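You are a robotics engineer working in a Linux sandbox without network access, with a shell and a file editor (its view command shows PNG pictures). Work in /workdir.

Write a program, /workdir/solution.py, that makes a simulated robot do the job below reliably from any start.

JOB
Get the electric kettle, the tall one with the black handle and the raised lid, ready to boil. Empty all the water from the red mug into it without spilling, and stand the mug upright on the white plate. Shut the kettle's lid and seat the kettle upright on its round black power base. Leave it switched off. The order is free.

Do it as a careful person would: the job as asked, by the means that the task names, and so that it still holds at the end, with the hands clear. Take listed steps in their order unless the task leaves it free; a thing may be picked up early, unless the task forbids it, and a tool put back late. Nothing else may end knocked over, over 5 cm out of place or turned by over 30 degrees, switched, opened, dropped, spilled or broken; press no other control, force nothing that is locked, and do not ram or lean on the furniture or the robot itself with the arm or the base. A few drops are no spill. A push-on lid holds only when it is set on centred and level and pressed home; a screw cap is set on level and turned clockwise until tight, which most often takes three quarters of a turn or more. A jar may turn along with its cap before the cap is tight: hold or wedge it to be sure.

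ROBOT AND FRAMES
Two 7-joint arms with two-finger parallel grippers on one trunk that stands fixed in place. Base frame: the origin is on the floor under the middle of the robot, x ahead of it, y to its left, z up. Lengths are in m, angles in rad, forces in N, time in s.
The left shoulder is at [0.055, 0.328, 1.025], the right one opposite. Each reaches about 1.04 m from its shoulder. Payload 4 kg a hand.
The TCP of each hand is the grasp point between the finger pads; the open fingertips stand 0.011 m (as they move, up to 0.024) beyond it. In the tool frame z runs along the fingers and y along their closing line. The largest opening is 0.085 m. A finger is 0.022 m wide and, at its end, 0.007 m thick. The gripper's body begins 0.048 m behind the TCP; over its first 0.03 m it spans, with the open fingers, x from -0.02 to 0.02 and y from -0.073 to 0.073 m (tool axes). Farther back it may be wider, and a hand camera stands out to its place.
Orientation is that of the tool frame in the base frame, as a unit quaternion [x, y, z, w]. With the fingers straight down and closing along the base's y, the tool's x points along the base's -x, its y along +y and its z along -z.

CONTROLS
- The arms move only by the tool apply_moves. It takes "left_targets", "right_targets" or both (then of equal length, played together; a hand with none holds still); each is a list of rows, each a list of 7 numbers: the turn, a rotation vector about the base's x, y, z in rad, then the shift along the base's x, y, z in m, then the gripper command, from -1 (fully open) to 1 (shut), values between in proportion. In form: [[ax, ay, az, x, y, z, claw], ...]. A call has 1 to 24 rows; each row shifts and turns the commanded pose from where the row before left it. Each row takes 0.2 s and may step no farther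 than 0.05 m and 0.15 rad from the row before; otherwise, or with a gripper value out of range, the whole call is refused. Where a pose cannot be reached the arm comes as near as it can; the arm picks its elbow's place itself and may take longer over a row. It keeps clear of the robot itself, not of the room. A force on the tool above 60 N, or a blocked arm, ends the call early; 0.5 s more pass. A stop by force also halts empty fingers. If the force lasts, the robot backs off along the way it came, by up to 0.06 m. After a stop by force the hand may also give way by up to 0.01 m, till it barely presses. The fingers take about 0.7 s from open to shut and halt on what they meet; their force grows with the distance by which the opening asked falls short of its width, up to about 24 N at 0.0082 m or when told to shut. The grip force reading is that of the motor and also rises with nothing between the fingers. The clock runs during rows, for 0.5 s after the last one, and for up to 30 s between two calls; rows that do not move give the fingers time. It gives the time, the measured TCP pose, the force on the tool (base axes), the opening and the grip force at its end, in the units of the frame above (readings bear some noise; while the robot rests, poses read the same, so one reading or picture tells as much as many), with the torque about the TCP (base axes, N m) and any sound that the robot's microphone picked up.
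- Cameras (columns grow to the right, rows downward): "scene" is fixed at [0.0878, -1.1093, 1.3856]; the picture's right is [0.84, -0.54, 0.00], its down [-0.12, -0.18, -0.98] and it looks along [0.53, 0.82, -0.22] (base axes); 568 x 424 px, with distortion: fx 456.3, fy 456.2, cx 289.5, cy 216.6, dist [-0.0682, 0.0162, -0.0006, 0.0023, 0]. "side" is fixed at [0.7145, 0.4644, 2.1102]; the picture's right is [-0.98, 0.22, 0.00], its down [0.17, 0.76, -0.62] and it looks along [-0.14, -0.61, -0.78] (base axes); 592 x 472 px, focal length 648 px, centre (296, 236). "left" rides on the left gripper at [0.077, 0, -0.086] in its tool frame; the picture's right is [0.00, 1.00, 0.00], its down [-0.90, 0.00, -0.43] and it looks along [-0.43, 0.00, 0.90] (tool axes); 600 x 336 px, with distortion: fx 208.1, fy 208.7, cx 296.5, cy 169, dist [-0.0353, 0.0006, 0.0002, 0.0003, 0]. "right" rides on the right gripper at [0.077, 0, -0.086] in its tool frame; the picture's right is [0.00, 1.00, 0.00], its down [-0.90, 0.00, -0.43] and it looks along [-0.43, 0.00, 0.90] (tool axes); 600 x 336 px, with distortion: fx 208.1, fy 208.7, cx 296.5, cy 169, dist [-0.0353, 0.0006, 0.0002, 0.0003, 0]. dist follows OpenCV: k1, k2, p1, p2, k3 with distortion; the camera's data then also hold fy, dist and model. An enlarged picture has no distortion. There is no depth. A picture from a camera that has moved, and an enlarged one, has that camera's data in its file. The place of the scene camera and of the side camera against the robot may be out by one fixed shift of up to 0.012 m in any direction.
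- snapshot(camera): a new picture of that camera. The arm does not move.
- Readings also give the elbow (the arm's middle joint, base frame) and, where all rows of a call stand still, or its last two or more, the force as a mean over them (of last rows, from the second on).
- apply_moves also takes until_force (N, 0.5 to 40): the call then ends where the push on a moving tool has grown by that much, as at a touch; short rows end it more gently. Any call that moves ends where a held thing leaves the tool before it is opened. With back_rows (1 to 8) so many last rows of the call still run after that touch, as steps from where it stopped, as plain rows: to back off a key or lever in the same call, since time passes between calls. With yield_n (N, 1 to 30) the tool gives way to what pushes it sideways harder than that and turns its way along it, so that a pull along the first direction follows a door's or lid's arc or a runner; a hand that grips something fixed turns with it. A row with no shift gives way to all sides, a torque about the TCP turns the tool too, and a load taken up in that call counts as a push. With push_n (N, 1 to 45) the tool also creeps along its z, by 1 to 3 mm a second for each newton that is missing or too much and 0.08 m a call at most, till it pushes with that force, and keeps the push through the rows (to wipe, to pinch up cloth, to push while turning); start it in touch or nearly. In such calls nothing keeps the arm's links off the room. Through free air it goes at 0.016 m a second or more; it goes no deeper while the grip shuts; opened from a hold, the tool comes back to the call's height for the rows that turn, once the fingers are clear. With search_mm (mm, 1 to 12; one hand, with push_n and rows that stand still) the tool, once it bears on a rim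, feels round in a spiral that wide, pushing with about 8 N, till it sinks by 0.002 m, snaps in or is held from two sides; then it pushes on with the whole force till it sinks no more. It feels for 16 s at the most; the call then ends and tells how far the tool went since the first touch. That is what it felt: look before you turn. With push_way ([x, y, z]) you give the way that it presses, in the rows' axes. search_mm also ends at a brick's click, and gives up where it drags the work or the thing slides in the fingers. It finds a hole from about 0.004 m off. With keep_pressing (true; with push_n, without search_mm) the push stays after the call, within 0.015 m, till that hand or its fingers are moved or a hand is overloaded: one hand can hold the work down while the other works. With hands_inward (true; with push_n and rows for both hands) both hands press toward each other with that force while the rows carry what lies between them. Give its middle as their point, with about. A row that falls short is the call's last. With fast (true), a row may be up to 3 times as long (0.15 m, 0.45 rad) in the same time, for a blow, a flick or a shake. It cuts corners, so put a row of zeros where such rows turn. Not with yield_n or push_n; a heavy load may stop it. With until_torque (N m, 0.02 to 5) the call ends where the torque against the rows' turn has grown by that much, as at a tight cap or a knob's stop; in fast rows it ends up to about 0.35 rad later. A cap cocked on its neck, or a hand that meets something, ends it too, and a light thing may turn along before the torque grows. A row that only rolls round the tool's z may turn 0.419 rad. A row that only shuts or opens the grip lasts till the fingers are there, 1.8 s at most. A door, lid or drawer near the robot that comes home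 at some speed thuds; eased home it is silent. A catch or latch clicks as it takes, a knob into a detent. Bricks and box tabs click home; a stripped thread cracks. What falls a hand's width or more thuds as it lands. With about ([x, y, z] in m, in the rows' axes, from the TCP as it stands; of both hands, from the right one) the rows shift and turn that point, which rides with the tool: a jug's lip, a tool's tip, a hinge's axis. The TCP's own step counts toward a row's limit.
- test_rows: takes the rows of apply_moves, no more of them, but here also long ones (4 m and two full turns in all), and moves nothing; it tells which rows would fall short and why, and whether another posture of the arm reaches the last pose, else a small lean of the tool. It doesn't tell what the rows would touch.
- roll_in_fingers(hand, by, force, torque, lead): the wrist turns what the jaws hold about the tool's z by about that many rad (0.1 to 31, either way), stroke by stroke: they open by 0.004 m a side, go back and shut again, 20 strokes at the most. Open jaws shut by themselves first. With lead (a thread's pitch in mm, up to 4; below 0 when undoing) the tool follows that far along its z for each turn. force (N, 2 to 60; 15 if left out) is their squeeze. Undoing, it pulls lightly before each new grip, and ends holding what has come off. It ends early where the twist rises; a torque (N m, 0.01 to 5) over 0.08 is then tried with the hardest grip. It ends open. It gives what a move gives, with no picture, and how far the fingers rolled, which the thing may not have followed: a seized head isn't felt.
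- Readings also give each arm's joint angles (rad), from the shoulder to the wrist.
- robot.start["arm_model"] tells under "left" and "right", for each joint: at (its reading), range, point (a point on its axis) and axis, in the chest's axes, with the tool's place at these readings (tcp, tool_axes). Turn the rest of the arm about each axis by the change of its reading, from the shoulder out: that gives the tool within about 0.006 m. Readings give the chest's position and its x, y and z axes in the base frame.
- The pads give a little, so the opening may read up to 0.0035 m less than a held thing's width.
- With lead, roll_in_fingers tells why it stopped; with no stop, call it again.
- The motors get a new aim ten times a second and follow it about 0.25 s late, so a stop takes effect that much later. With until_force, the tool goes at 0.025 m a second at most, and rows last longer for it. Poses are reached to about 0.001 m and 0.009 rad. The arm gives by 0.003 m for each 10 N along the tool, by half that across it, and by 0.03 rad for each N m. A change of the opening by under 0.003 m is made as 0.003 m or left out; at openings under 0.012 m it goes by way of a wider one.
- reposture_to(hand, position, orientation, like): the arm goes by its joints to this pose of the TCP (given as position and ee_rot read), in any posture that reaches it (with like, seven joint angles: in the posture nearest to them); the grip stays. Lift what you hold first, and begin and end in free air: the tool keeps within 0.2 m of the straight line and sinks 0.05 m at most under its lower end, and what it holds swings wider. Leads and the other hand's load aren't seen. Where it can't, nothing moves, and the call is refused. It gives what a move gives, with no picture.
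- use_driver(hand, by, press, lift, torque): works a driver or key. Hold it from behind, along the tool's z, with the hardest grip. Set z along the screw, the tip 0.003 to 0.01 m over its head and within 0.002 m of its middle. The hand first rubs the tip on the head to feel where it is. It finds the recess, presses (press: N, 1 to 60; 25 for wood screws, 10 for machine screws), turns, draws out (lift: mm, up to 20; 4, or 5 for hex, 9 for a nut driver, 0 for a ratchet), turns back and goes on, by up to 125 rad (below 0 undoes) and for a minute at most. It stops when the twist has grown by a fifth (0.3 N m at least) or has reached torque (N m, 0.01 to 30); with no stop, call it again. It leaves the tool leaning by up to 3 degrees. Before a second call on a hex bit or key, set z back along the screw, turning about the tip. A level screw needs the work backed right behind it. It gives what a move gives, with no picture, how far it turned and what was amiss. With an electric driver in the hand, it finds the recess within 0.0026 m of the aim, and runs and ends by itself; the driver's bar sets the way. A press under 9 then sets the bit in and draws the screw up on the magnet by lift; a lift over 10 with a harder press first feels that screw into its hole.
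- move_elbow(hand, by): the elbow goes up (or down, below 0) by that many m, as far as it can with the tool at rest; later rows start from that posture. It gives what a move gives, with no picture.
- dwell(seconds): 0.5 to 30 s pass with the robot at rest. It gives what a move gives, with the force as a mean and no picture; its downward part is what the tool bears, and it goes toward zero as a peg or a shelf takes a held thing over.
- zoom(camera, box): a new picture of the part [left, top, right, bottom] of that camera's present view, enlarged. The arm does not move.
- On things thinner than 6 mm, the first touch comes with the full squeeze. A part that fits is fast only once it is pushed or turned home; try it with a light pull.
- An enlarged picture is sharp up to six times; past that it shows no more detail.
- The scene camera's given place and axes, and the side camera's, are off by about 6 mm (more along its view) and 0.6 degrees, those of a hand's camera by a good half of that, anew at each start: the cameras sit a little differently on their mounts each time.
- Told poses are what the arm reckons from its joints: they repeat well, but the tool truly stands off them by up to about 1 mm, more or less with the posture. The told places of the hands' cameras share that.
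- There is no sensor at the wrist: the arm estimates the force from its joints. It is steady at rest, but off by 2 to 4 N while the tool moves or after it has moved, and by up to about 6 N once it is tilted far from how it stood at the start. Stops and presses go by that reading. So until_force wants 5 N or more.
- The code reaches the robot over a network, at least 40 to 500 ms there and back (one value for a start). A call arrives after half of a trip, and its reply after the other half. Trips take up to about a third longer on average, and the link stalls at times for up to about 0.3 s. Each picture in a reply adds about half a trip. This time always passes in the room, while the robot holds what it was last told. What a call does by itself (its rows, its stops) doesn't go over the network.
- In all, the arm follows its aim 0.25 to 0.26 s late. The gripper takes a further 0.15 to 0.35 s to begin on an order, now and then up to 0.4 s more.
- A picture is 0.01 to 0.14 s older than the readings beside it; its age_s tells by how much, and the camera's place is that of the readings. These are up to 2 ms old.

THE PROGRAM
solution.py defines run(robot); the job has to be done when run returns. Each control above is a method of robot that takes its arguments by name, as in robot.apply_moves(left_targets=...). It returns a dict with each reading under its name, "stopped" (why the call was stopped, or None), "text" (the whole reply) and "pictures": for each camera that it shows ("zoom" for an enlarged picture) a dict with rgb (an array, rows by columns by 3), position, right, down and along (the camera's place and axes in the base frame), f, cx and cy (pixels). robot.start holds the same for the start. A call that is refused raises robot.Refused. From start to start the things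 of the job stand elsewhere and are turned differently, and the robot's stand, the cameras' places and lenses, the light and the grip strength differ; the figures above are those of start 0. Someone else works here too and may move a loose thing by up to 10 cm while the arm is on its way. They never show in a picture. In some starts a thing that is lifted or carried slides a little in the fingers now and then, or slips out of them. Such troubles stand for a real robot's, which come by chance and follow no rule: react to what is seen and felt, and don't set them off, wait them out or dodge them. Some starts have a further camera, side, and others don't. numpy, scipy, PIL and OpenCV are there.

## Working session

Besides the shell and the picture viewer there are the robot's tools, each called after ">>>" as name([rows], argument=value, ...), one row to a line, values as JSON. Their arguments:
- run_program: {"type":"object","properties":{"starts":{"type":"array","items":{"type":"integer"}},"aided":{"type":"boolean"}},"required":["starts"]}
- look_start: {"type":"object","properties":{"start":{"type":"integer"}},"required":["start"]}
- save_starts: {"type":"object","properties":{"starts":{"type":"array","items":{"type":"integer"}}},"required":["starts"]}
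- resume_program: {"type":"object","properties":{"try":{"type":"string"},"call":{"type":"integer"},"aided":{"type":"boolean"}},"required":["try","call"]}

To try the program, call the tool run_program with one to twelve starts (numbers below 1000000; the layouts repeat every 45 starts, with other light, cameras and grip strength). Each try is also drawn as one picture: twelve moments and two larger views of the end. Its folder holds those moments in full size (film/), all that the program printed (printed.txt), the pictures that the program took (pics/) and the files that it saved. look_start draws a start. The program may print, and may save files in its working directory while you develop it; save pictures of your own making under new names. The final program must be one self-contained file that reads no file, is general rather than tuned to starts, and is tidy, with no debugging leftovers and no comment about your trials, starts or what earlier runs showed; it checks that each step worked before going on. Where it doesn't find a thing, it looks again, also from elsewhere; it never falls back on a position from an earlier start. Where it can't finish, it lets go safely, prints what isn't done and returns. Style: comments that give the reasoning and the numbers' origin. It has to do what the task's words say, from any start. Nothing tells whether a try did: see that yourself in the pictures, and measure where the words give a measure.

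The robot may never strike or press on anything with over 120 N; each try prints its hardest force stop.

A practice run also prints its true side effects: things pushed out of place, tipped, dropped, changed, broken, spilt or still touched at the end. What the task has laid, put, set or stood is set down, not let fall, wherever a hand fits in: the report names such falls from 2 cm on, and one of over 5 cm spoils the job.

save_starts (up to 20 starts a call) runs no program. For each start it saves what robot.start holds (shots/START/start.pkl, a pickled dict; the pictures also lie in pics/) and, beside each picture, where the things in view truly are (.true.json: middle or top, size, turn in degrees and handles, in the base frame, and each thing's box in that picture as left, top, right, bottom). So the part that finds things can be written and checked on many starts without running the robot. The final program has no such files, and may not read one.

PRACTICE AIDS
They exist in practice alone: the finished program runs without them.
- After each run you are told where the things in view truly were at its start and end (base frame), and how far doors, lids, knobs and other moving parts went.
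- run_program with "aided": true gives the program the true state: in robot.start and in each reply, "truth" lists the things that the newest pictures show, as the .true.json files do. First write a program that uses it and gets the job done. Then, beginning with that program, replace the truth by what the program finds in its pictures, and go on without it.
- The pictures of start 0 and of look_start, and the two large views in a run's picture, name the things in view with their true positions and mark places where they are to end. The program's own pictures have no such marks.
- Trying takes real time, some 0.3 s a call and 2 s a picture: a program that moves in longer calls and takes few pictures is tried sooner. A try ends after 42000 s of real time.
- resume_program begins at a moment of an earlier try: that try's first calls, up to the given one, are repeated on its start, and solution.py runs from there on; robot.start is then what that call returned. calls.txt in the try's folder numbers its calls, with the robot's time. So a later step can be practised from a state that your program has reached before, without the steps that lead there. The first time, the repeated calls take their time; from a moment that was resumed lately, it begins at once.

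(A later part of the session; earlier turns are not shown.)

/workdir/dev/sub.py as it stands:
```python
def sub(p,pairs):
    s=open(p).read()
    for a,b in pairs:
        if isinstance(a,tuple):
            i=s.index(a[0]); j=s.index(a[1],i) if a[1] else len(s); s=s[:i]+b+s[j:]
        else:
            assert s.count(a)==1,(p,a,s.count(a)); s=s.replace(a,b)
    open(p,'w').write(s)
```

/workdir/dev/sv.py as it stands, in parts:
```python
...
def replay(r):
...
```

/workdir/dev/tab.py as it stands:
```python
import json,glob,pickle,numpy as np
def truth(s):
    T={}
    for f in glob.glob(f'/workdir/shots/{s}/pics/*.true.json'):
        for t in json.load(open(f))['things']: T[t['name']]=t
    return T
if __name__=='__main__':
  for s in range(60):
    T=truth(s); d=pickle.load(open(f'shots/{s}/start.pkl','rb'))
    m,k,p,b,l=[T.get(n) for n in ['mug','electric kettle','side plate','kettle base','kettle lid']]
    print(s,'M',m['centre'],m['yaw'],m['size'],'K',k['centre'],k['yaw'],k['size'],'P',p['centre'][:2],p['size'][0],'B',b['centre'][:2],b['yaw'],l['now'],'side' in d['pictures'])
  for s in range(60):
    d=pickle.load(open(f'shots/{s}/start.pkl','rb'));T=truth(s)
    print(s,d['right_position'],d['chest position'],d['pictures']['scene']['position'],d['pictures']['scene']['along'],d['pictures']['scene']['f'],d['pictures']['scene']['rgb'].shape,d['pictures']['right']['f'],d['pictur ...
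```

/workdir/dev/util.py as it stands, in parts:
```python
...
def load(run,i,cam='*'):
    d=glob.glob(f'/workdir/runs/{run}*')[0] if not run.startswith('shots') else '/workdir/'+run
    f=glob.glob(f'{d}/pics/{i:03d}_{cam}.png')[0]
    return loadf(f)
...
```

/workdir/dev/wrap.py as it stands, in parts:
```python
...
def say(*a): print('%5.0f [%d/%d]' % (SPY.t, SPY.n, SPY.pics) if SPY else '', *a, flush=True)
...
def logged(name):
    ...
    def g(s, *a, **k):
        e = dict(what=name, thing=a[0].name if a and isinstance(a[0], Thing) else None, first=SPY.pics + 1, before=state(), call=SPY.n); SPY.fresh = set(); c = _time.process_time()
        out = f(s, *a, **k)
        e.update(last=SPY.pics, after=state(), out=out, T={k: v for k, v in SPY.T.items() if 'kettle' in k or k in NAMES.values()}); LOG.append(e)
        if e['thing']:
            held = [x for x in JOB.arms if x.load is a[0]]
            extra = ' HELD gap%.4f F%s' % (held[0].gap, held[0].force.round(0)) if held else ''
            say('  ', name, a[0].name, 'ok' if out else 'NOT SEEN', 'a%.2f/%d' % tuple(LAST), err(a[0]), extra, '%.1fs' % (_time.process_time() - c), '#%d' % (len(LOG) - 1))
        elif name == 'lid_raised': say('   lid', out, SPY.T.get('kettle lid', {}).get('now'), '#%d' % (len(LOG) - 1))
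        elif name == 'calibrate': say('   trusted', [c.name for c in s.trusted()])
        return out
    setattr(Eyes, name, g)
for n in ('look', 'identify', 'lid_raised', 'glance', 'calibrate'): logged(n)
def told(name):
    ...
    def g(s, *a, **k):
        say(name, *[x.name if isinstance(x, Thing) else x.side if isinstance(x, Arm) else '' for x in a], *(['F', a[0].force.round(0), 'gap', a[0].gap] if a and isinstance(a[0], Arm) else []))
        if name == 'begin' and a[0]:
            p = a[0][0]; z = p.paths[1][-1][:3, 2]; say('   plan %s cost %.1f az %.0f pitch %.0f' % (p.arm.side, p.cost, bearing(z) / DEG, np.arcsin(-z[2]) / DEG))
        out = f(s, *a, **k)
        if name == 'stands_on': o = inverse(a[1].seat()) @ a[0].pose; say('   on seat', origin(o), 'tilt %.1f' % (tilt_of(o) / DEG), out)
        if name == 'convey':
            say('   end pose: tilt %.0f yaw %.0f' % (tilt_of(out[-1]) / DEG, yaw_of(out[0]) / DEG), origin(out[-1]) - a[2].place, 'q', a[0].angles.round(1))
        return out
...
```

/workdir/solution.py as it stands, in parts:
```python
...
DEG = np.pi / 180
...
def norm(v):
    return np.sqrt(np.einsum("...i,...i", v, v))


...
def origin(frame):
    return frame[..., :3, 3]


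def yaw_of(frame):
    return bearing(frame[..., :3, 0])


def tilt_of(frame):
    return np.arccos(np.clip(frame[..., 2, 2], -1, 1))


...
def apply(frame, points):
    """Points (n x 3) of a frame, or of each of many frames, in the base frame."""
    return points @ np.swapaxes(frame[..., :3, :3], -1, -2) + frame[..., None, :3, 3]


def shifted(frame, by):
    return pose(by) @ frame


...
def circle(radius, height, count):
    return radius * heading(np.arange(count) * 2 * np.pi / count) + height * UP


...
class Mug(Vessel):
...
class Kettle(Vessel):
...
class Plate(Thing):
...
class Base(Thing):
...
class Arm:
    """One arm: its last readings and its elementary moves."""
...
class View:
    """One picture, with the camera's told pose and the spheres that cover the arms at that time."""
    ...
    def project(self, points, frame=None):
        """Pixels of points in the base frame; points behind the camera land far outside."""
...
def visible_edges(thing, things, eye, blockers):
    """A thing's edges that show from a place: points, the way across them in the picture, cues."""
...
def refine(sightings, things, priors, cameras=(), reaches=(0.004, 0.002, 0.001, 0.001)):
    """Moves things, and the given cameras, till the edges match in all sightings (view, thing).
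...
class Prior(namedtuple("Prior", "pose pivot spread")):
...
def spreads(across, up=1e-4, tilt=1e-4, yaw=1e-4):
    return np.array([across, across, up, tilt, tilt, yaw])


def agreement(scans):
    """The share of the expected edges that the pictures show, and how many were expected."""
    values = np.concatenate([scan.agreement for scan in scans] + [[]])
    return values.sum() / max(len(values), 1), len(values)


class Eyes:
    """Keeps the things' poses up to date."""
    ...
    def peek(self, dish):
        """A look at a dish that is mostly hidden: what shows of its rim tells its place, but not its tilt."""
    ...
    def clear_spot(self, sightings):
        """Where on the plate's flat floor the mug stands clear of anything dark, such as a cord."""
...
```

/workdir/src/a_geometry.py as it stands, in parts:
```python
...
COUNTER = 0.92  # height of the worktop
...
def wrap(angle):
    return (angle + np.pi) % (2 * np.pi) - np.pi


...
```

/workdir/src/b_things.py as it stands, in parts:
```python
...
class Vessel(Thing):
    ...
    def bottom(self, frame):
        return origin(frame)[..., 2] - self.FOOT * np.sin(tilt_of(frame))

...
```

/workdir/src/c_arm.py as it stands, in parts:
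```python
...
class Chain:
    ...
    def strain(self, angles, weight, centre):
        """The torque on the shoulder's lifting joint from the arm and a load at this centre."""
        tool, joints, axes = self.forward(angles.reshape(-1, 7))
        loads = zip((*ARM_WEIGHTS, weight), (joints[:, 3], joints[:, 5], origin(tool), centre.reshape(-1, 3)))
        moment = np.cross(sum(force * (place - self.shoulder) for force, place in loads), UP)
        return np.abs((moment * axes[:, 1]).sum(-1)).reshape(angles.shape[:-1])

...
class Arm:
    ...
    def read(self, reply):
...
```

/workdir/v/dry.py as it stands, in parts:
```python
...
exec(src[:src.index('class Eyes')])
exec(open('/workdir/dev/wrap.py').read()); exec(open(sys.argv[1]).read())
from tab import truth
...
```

```bash
cd /workdir && python3 - <<'E'
exec(open('dev/sub.py').read())
sub('dev/wrap.py',[("held[0].force.round(0)) if held else ''","held[0].force.round(0)) if held else ''\n            if held and a[0] is JOB.kettle: extra += ' tq%.1f z%.3f' % (held[0].chain.strain(held[0].angles[None], 17, a[0].place)[0], a[0].bottom(a[0].pose) - COUNTER)"),
("('look', 'identify',","('look', 'peek', 'identify',"),("'ok' if out else 'NOT SEEN'","'ok' if out or name == 'peek' else 'NOT SEEN'"),
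("        if name == 'stands_on':","        if name == 'find': say('   spot', s.plate.spot)\n        if name == 'stands_on':")])
E
cat v/dry.py | head -30; cat dev/sv.py 2>/dev/null | head -40; ls v/*.py dev/*.py
```

```text
import sys,os
src=open('/workdir/dev/mock.py').read()
exec(src[:src.index('class Eyes')])
exec(open('/workdir/dev/wrap.py').read()); exec(open(sys.argv[1]).read())
from tab import truth
os.chdir('/workdir/v')
for n in eval(sys.argv[2]):
    m=Mock(n); m.stage='x'; m.start['truth']=list(truth(n).values())
    m.zoom=lambda camera,box: dict(text='',pictures={'zoom':m.start['pictures'][camera]})
    m.move_elbow=lambda hand,by: m.reply()
    SPY=None; run(m); print(open('out.txt').read()[:int(sys.argv[3])], m.hits)
import sys; sys.path.insert(0,'/workdir/dev')
from data import *
ALL=[f'021_start{s}' for s in (5,6,8,9,11,13,19,23,25,36,37,39)]
def replay(r):
    V=views(r); T=V[-1].e['T']; things=[Mug(),Kettle(),Plate(),Base()]
    rb=O(); rb.start=pickle.load(open('/workdir/shots/%s/start.pkl'%r.split('start')[1],'rb'))
    arms=[Arm(rb,'right'),Arm(rb,'left')]; E=Eyes(rb,arms,things); cams={c.name:c for c in E.cameras}
    for v in V: v.camera=cams[v.camera.name]
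    E.hunt(things)
    for t in things:
        E.votes[t]=sum(np.array(mark_votes(v,*t.MARK)) for v in V if v.camera.arm and v.e['what']=='survey'); t.pose=standing(likely_places(E.votes[t])[0])
        E.sightings[t]=[(v,t) for v in V if v.camera.arm and v.e['what']=='survey '+t.name]
    E.close_ups=lambda t,cs,m:[(v,t) for v in V if v.camera in cs and v.e['what']=='survey '+t.name]
    return E,V,T,things
if __name__=='__main__':
  for r in [ALL[i] for i in eval(sys.argv[1])]:
    E,V,T,things=replay(r); t0=time.time(); E.calibrate(); t1=time.time(); out=''
    for t in things:
        ok=E.identify(t); ag=E.settle(t,E.sightings[t],.002,False)
        tr=true_pose(T,t.name); d=(t.place-origin(tr))*1000
        out+=' | %s %s %s a%.2f%s'%(t.name[:2],d.round(1)[:3 if t.name=='power base' else 2],'%.0f'%(wrap(yaw_of(t.pose)-yaw_of(tr))/DEG) if t.HANDLE is not None else 't%.0f/%d'%(tilt_of(t.pose)/DEG,T['kettle base']['tilt']) if t.name=='power base' else '',ag[0],'' if ok else ' FAIL')
    print(r[9:].ljust(3),out,'%.1f %.1f'%(t1-t0,time.time()-t1),flush=True)
    for c in E.cameras:
        if not c.arm:
            S=[(v,t) for v in V for t in things if v.camera is c and v.e['what']=='survey '+t.name]; sc,_=refine(S,things,{},[c],(.001,))
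            print('       ',c.name,c.trusted,(c.error[:3]*1000).round(0),(c.error[3:]/DEG).round(1),['%s %.2f'%(s.thing.name[:2],s.agreement.mean()) for s in sc])
dev/acc.py
dev/aid.py
dev/aid_eyes.py
dev/data.py
dev/det.py
dev/e1.py
dev/e2.py
dev/e3.py
dev/e4.py
dev/e5.py
dev/e6.py
dev/e7.py
dev/e8.py
dev/fing.py
dev/g1.py
dev/g2.py
dev/g3.py
dev/g4.py
dev/g5.py
dev/held.py
dev/lay.py
dev/lib0.py
dev/mock.py
dev/mont.py
dev/pdbg.py
dev/pm.py
dev/ptest.py
dev/ptest2.py
dev/quick.py
dev/shape.py
dev/show.py
dev/sub.py
dev/survey_only.py
dev/sv.py
dev/sv2.py
dev/tab.py
dev/util.py
dev/wrap.py
dev/x1.py
v/dist.py
v/dry.py
v/l2.py
v/l3.py
v/pourpics.py
v/red.py
v/t1.py
v/t2.py
v/torque.py
v/tq2.py
v/tq3.py
v/why.py
```

```bash
cd /workdir && cat > dev/replay.py <<'E'
import sys,pickle,time,glob,os,json
os.environ.setdefault('OMP_NUM_THREADS','1')
exec(compile(''.join(open(f).read() for f in sorted(glob.glob('/workdir/src/*.py'))),'/workdir/solution.py','exec'))
from PIL import Image
np.set_printoptions(precision=3,suppress=True,linewidth=170)
class O: pass
class Run:
    def __init__(s,name):
        s.d=d=f'/workdir/runs/{name}'; s.LOG,s.VIEWS=pickle.load(open(d+'/log.pkl','rb'))
        s.files=[f for f in sorted(glob.glob(d+'/pics/*.png'),key=lambda f:int(os.path.basename(f).split('_')[0])) if '/000_' not in f]
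        n=int(name.split('start')[1]); rb=O(); rb.start=pickle.load(open('/workdir/shots/%d/start.pkl'%(n%45),'rb'))
        rb.start['pictures']={os.path.basename(f)[4:-4]:s.picture(f) for f in glob.glob(d+'/pics/000_*.png')}
        s.arms=[Arm(rb,'right'),Arm(rb,'left')]; s.things=[Mug(),Kettle(),Plate(),Base()]; s.E=Eyes(rb,s.arms,s.things); s.cams={c.name:c for c in s.E.cameras}; s.by={t.name:t for t in s.things}
    def picture(s,f):
        p=json.load(open(f[:-4]+'.json')); p['rgb']=np.array(Image.open(f).convert('RGB')); return p
    def view(s,k):
        c,b=s.VIEWS[k]; return View(s.cams[c],s.picture(s.files[k-1]),b)
    def at(s,i,when='before'):
        e=s.LOG[i]; st=e[when]
        for t in s.things: t.pose=st['things'][t.name]
        s.things[1].lid=st['lid']
        for n,x in st['errors'].items(): s.cams[n].error=x
        for a in s.arms:
            a.pose,a.angles,a.gap,ld,a.hold=st['arms'][a.side]; a.load=s.by.get(ld)
        V=[s.view(k) for k in range(e['first'],e['last']+1)]
        s.E.close_ups=lambda t,cs,m:[(v,t) for v in V]
        return e,V
    def draw(s,V,things,out='/workdir/v/a.png',cols=3):
        ims=[]
        for v in V:
            im=v.rgb.astype(np.uint8)[...,::-1].copy()
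            for t in things:
                P=visible_edges(t,s.things,origin(v.pose),v.blockers)[0]
                for p in v.project(P): cv2.circle(im,tuple(int(x) for x in p),1,(0,255,0),-1)
            c=np.zeros((480,600,3),np.uint8); c[:im.shape[0],:im.shape[1]]=im[:480,:600]; ims.append(c)
        while len(ims)%cols: ims.append(0*ims[0])
        cv2.imwrite(out,np.vstack([np.hstack(ims[i:i+cols]) for i in range(0,len(ims),cols)]))
NAMES = {'mug': 'mug', 'kettle': 'electric kettle', 'plate': 'side plate', 'power base': 'kettle base'}
MID = {'mug': [.0182, 0, .0475], 'kettle': [.032, 0, .111], 'plate': [0, 0, .01], 'power base': [0, 0, .0115]}
def err(e,t):
    T=e['T'][NAMES[t.name]]; d=(apply(t.pose,np.array([MID[t.name]]))[0]-T['centre'])*1000
    return 'e(%.0f %.0f %.0f)'%tuple(d)+(' y%.0f/%.0f'%(yaw_of(t.pose)/DEG,T['yaw']) if t.HANDLE is not None else '')+' t%.0f/%d'%(tilt_of(t.pose)/DEG,T['tilt'])
E
cat > v/t3.py <<'E'
exec(open('/workdir/dev/replay.py').read())
for n in (1,4,20,13,36,7,0,2):
    R=Run(f'022_start{n}'); out=[]
    i=next(i for i,e in enumerate(R.LOG) if e['what']=='look' and e['thing']=='plate'); e,V=R.at(i,'after')
    out.append('spot %s'%R.E.clear_spot([(v,None) for v in V]))
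    first=next(e for e in R.LOG if e['what']=='look' and e['thing']=='power base')['after']['things']['power base']
    for i,e in enumerate(R.LOG):
        if e['what']=='look' and e['thing']=='power base' and norm((origin(e['before']['things']['kettle'])-origin(first))[:2])<.1 and len(out)<4:
            e,V=R.at(i); b=R.things[3]; b.pose=shifted(first,[.003,-.003,0]); R.E.look=lambda t:out.append('LOOK'); R.E.peek(b); out.append(err(e,b)+' a%.2f'%agreement(refine([(v,b) for v in V],R.things,{b:Prior(b.pose,b.place,spreads(1e-4))},reaches=(.001,))[0])[0])
    print(n,*out)
E
python3 v/t3.py
```

```text
1 spot [-0.015 -0.024 -0.   ] e(-2 -1 -1) t6/6 a0.55 e(-1 -1 -0) t6/6 a0.54
4 spot [0. 0. 0.] e(-2 1 -0) t1/0 a0.53 e(-1 0 1) t1/0 a0.49 e(-1 0 1) t1/0 a0.53
20 spot [0. 0. 0.] e(-1 1 -0) t3/3 a0.59 e(-2 5 3) t3/0 a0.48 e(-1 2 3) t3/0 a0.42
13 spot [0. 0. 0.]
36 spot [0. 0. 0.] e(-1 -1 1) t10/10 a0.65
7 spot [0. 0. 0.] e(0 -0 0) t9/171 a0.45 e(0 -0 0) t9/171 a0.45 e(1 -0 0) t9/171 a0.45
0 spot [0. 0. 0.] e(-4 1 0) t0/0 a0.68 e(-4 0 0) t0/0 a0.61 e(-4 0 0) t0/0 a0.62
2 spot [0. 0. 0.]
```

```bash
cd /workdir && ls && wc -l src/*.py && cat dev/build.sh && cat dev/wrap.py
```

```text
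__pycache__
dev
old
pics
runs
shots
solution.py
src
start0
v
  167 src/a_geometry.py
  234 src/b_things.py
  223 src/c_arm.py
  322 src/d_plan.py
   84 src/e_camera.py
  137 src/f_fit.py
  236 src/g_eyes.py
  280 src/h_handling.py
  125 src/i_job.py
 1808 total
#!/bin/bash
# usage: build.sh [extra dev files...]   -> solution.py
cd /workdir; cat src/*.py "$@" > solution.py; python3 -m py_compile solution.py


# ======== dev only
import pickle, sys, traceback, time as _time
NAMES = {'mug': 'mug', 'kettle': 'electric kettle', 'plate': 'side plate', 'power base': 'kettle base'}
MID = {'mug': [.0182, 0, .0475], 'kettle': [.032, 0, .111], 'plate': [0, 0, .01], 'power base': [0, 0, .0115]}
np.set_printoptions(precision=3, suppress=True, linewidth=200)
class Spy:
    def __init__(s, robot):
        s.r = robot; s.start = robot.start; s.Refused = robot.Refused; s.T = {}; s.n = 0; s.t = 0; s.pics = 0; s.fresh = set(); s.lines = []
        s.take(robot.start, 'start')
    def take(s, r, name):
        s.t = r.get('time', s.t)
        for t in r.get('truth', []): s.T[t['name']] = t; s.fresh.add(t['name'])
        if name not in ('zoom', 'snapshot', 'start'):
            for l in r['text'].split('\n'):
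                if l and not l.startswith(('time', 'left_', 'right_', 'chest', 'truth', 'right joints', 'left joints')) and 'would reach' not in l and 'every row' not in l and 'as much as was asked' not in l:
                    say('    >', name[:4], l[:170])
        return r
    def __getattr__(s, name):
        def call(**k):
            s.n += 1; s.pics += name in ('zoom', 'snapshot')
            try: return s.take(getattr(s.r, name)(**k), name)
            except s.Refused as e: say('    REFUSED', name, str(e)[:150]); raise
        return call
SPY = JOB = None; LOG = []; VIEWS = {}
def say(*a): print('%5.0f [%d/%d]' % (SPY.t, SPY.n, SPY.pics) if SPY else '', *a, flush=True)
def err(t):
    T = SPY.T.get(NAMES[t.name])
    if T is None or t.pose is None: return ''
    d = (apply(t.pose, np.array([MID[t.name]]))[0] - T['centre']) * 1000
    return 'e(%.0f %.0f %.0f)' % tuple(d) + (' y%.0f/%.0f' % (yaw_of(t.pose) / DEG, T['yaw']) if t.HANDLE is not None else '') + ' t%.0f/%d' % (tilt_of(t.pose) / DEG, T['tilt']) + ('' if NAMES[t.name] in SPY.fresh else ' old')
def state():
    return dict(things={t.name: t.pose for t in JOB.things}, lid=JOB.kettle.lid, errors={c.name: c.error for c in JOB.eyes.cameras},
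                arms={a.side: (a.pose, a.angles, a.gap, a.load and a.load.name, a.hold) for a in JOB.arms})
_vinit = View.__init__
def vinit(s, camera, picture, blockers):
    _vinit(s, camera, picture, blockers); s.number = SPY.pics
    if len(blockers): VIEWS[SPY.pics] = (camera.name, blockers.astype(np.float32))
View.__init__ = vinit
_agree = agreement; LAST = [0, 0]
def agreement(scans):
    LAST[:] = _agree(scans); return tuple(LAST)
def logged(name):
    f = getattr(Eyes, name)
    def g(s, *a, **k):
        e = dict(what=name, thing=a[0].name if a and isinstance(a[0], Thing) else None, first=SPY.pics + 1, before=state(), call=SPY.n); SPY.fresh = set(); c = _time.process_time()
        out = f(s, *a, **k)
        e.update(last=SPY.pics, after=state(), out=out, T={k: v for k, v in SPY.T.items() if 'kettle' in k or k in NAMES.values()}); LOG.append(e)
        if e['thing']:
            held = [x for x in JOB.arms if x.load is a[0]]
            extra = ' HELD gap%.4f F%s' % (held[0].gap, held[0].force.round(0)) if held else ''
            if held and a[0] is JOB.kettle: extra += ' tq%.1f z%.3f' % (held[0].chain.strain(held[0].angles[None], 17, a[0].place)[0], a[0].bottom(a[0].pose) - COUNTER)
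            say('  ', name, a[0].name, 'ok' if out or name == 'peek' else 'NOT SEEN', 'a%.2f/%d' % tuple(LAST), err(a[0]), extra, '%.1fs' % (_time.process_time() - c), '#%d' % (len(LOG) - 1))
        elif name == 'lid_raised': say('   lid', out, SPY.T.get('kettle lid', {}).get('now'), '#%d' % (len(LOG) - 1))
        elif name == 'calibrate': say('   trusted', [c.name for c in s.trusted()])
        return out
    setattr(Eyes, name, g)
for n in ('look', 'peek', 'identify', 'lid_raised', 'glance', 'calibrate'): logged(n)
def told(name):
    f = getattr(Job, name)
    def g(s, *a, **k):
        say(name, *[x.name if isinstance(x, Thing) else x.side if isinstance(x, Arm) else '' for x in a], *(['F', a[0].force.round(0), 'gap', a[0].gap] if a and isinstance(a[0], Arm) else []))
        if name == 'begin' and a[0]:
            p = a[0][0]; z = p.paths[1][-1][:3, 2]; say('   plan %s cost %.1f az %.0f pitch %.0f' % (p.arm.side, p.cost, bearing(z) / DEG, np.arcsin(-z[2]) / DEG))
        out = f(s, *a, **k)
        if name == 'find': say('   spot', s.plate.spot)
        if name == 'stands_on': o = inverse(a[1].seat()) @ a[0].pose; say('   on seat', origin(o), 'tilt %.1f' % (tilt_of(o) / DEG), out)
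        if name == 'convey':
            say('   end pose: tilt %.0f yaw %.0f' % (tilt_of(out[-1]) / DEG, yaw_of(out[0]) / DEG), origin(out[-1]) - a[2].place, 'q', a[0].angles.round(1))
        return out
    setattr(Job, name, g)
for n in ('find', 'empty_mug', 'place_mug', 'shut_lid', 'seat_kettle', 'swivel', 'begin', 'lift', 'convey', 'set_down', 'release', 'put_back', 'stands_on'):
    _name = n; told(n); getattr(Job, n).__name__ = n
_rinit = Retry.__init__
Retry.__init__ = lambda s, m: (say('RETRY', m, JOB.right.force.round(0), JOB.right.gap), _rinit(s, m))[1]
_jinit = Job.__init__
def jinit(s, robot):
    global JOB; JOB = s; _jinit(s, robot)
Job.__init__ = jinit
_run = run
def run(robot):
    global SPY
    real = sys.stdout; sys.stdout = open('out.txt', 'w')
    try:
        SPY = Spy(robot); _run(SPY)
    except Exception: traceback.print_exc(file=sys.stdout)
    finally:
        say('end'); pickle.dump((LOG, VIEWS), open('log.pkl', 'wb')); sys.stdout.close(); sys.stdout = real
```

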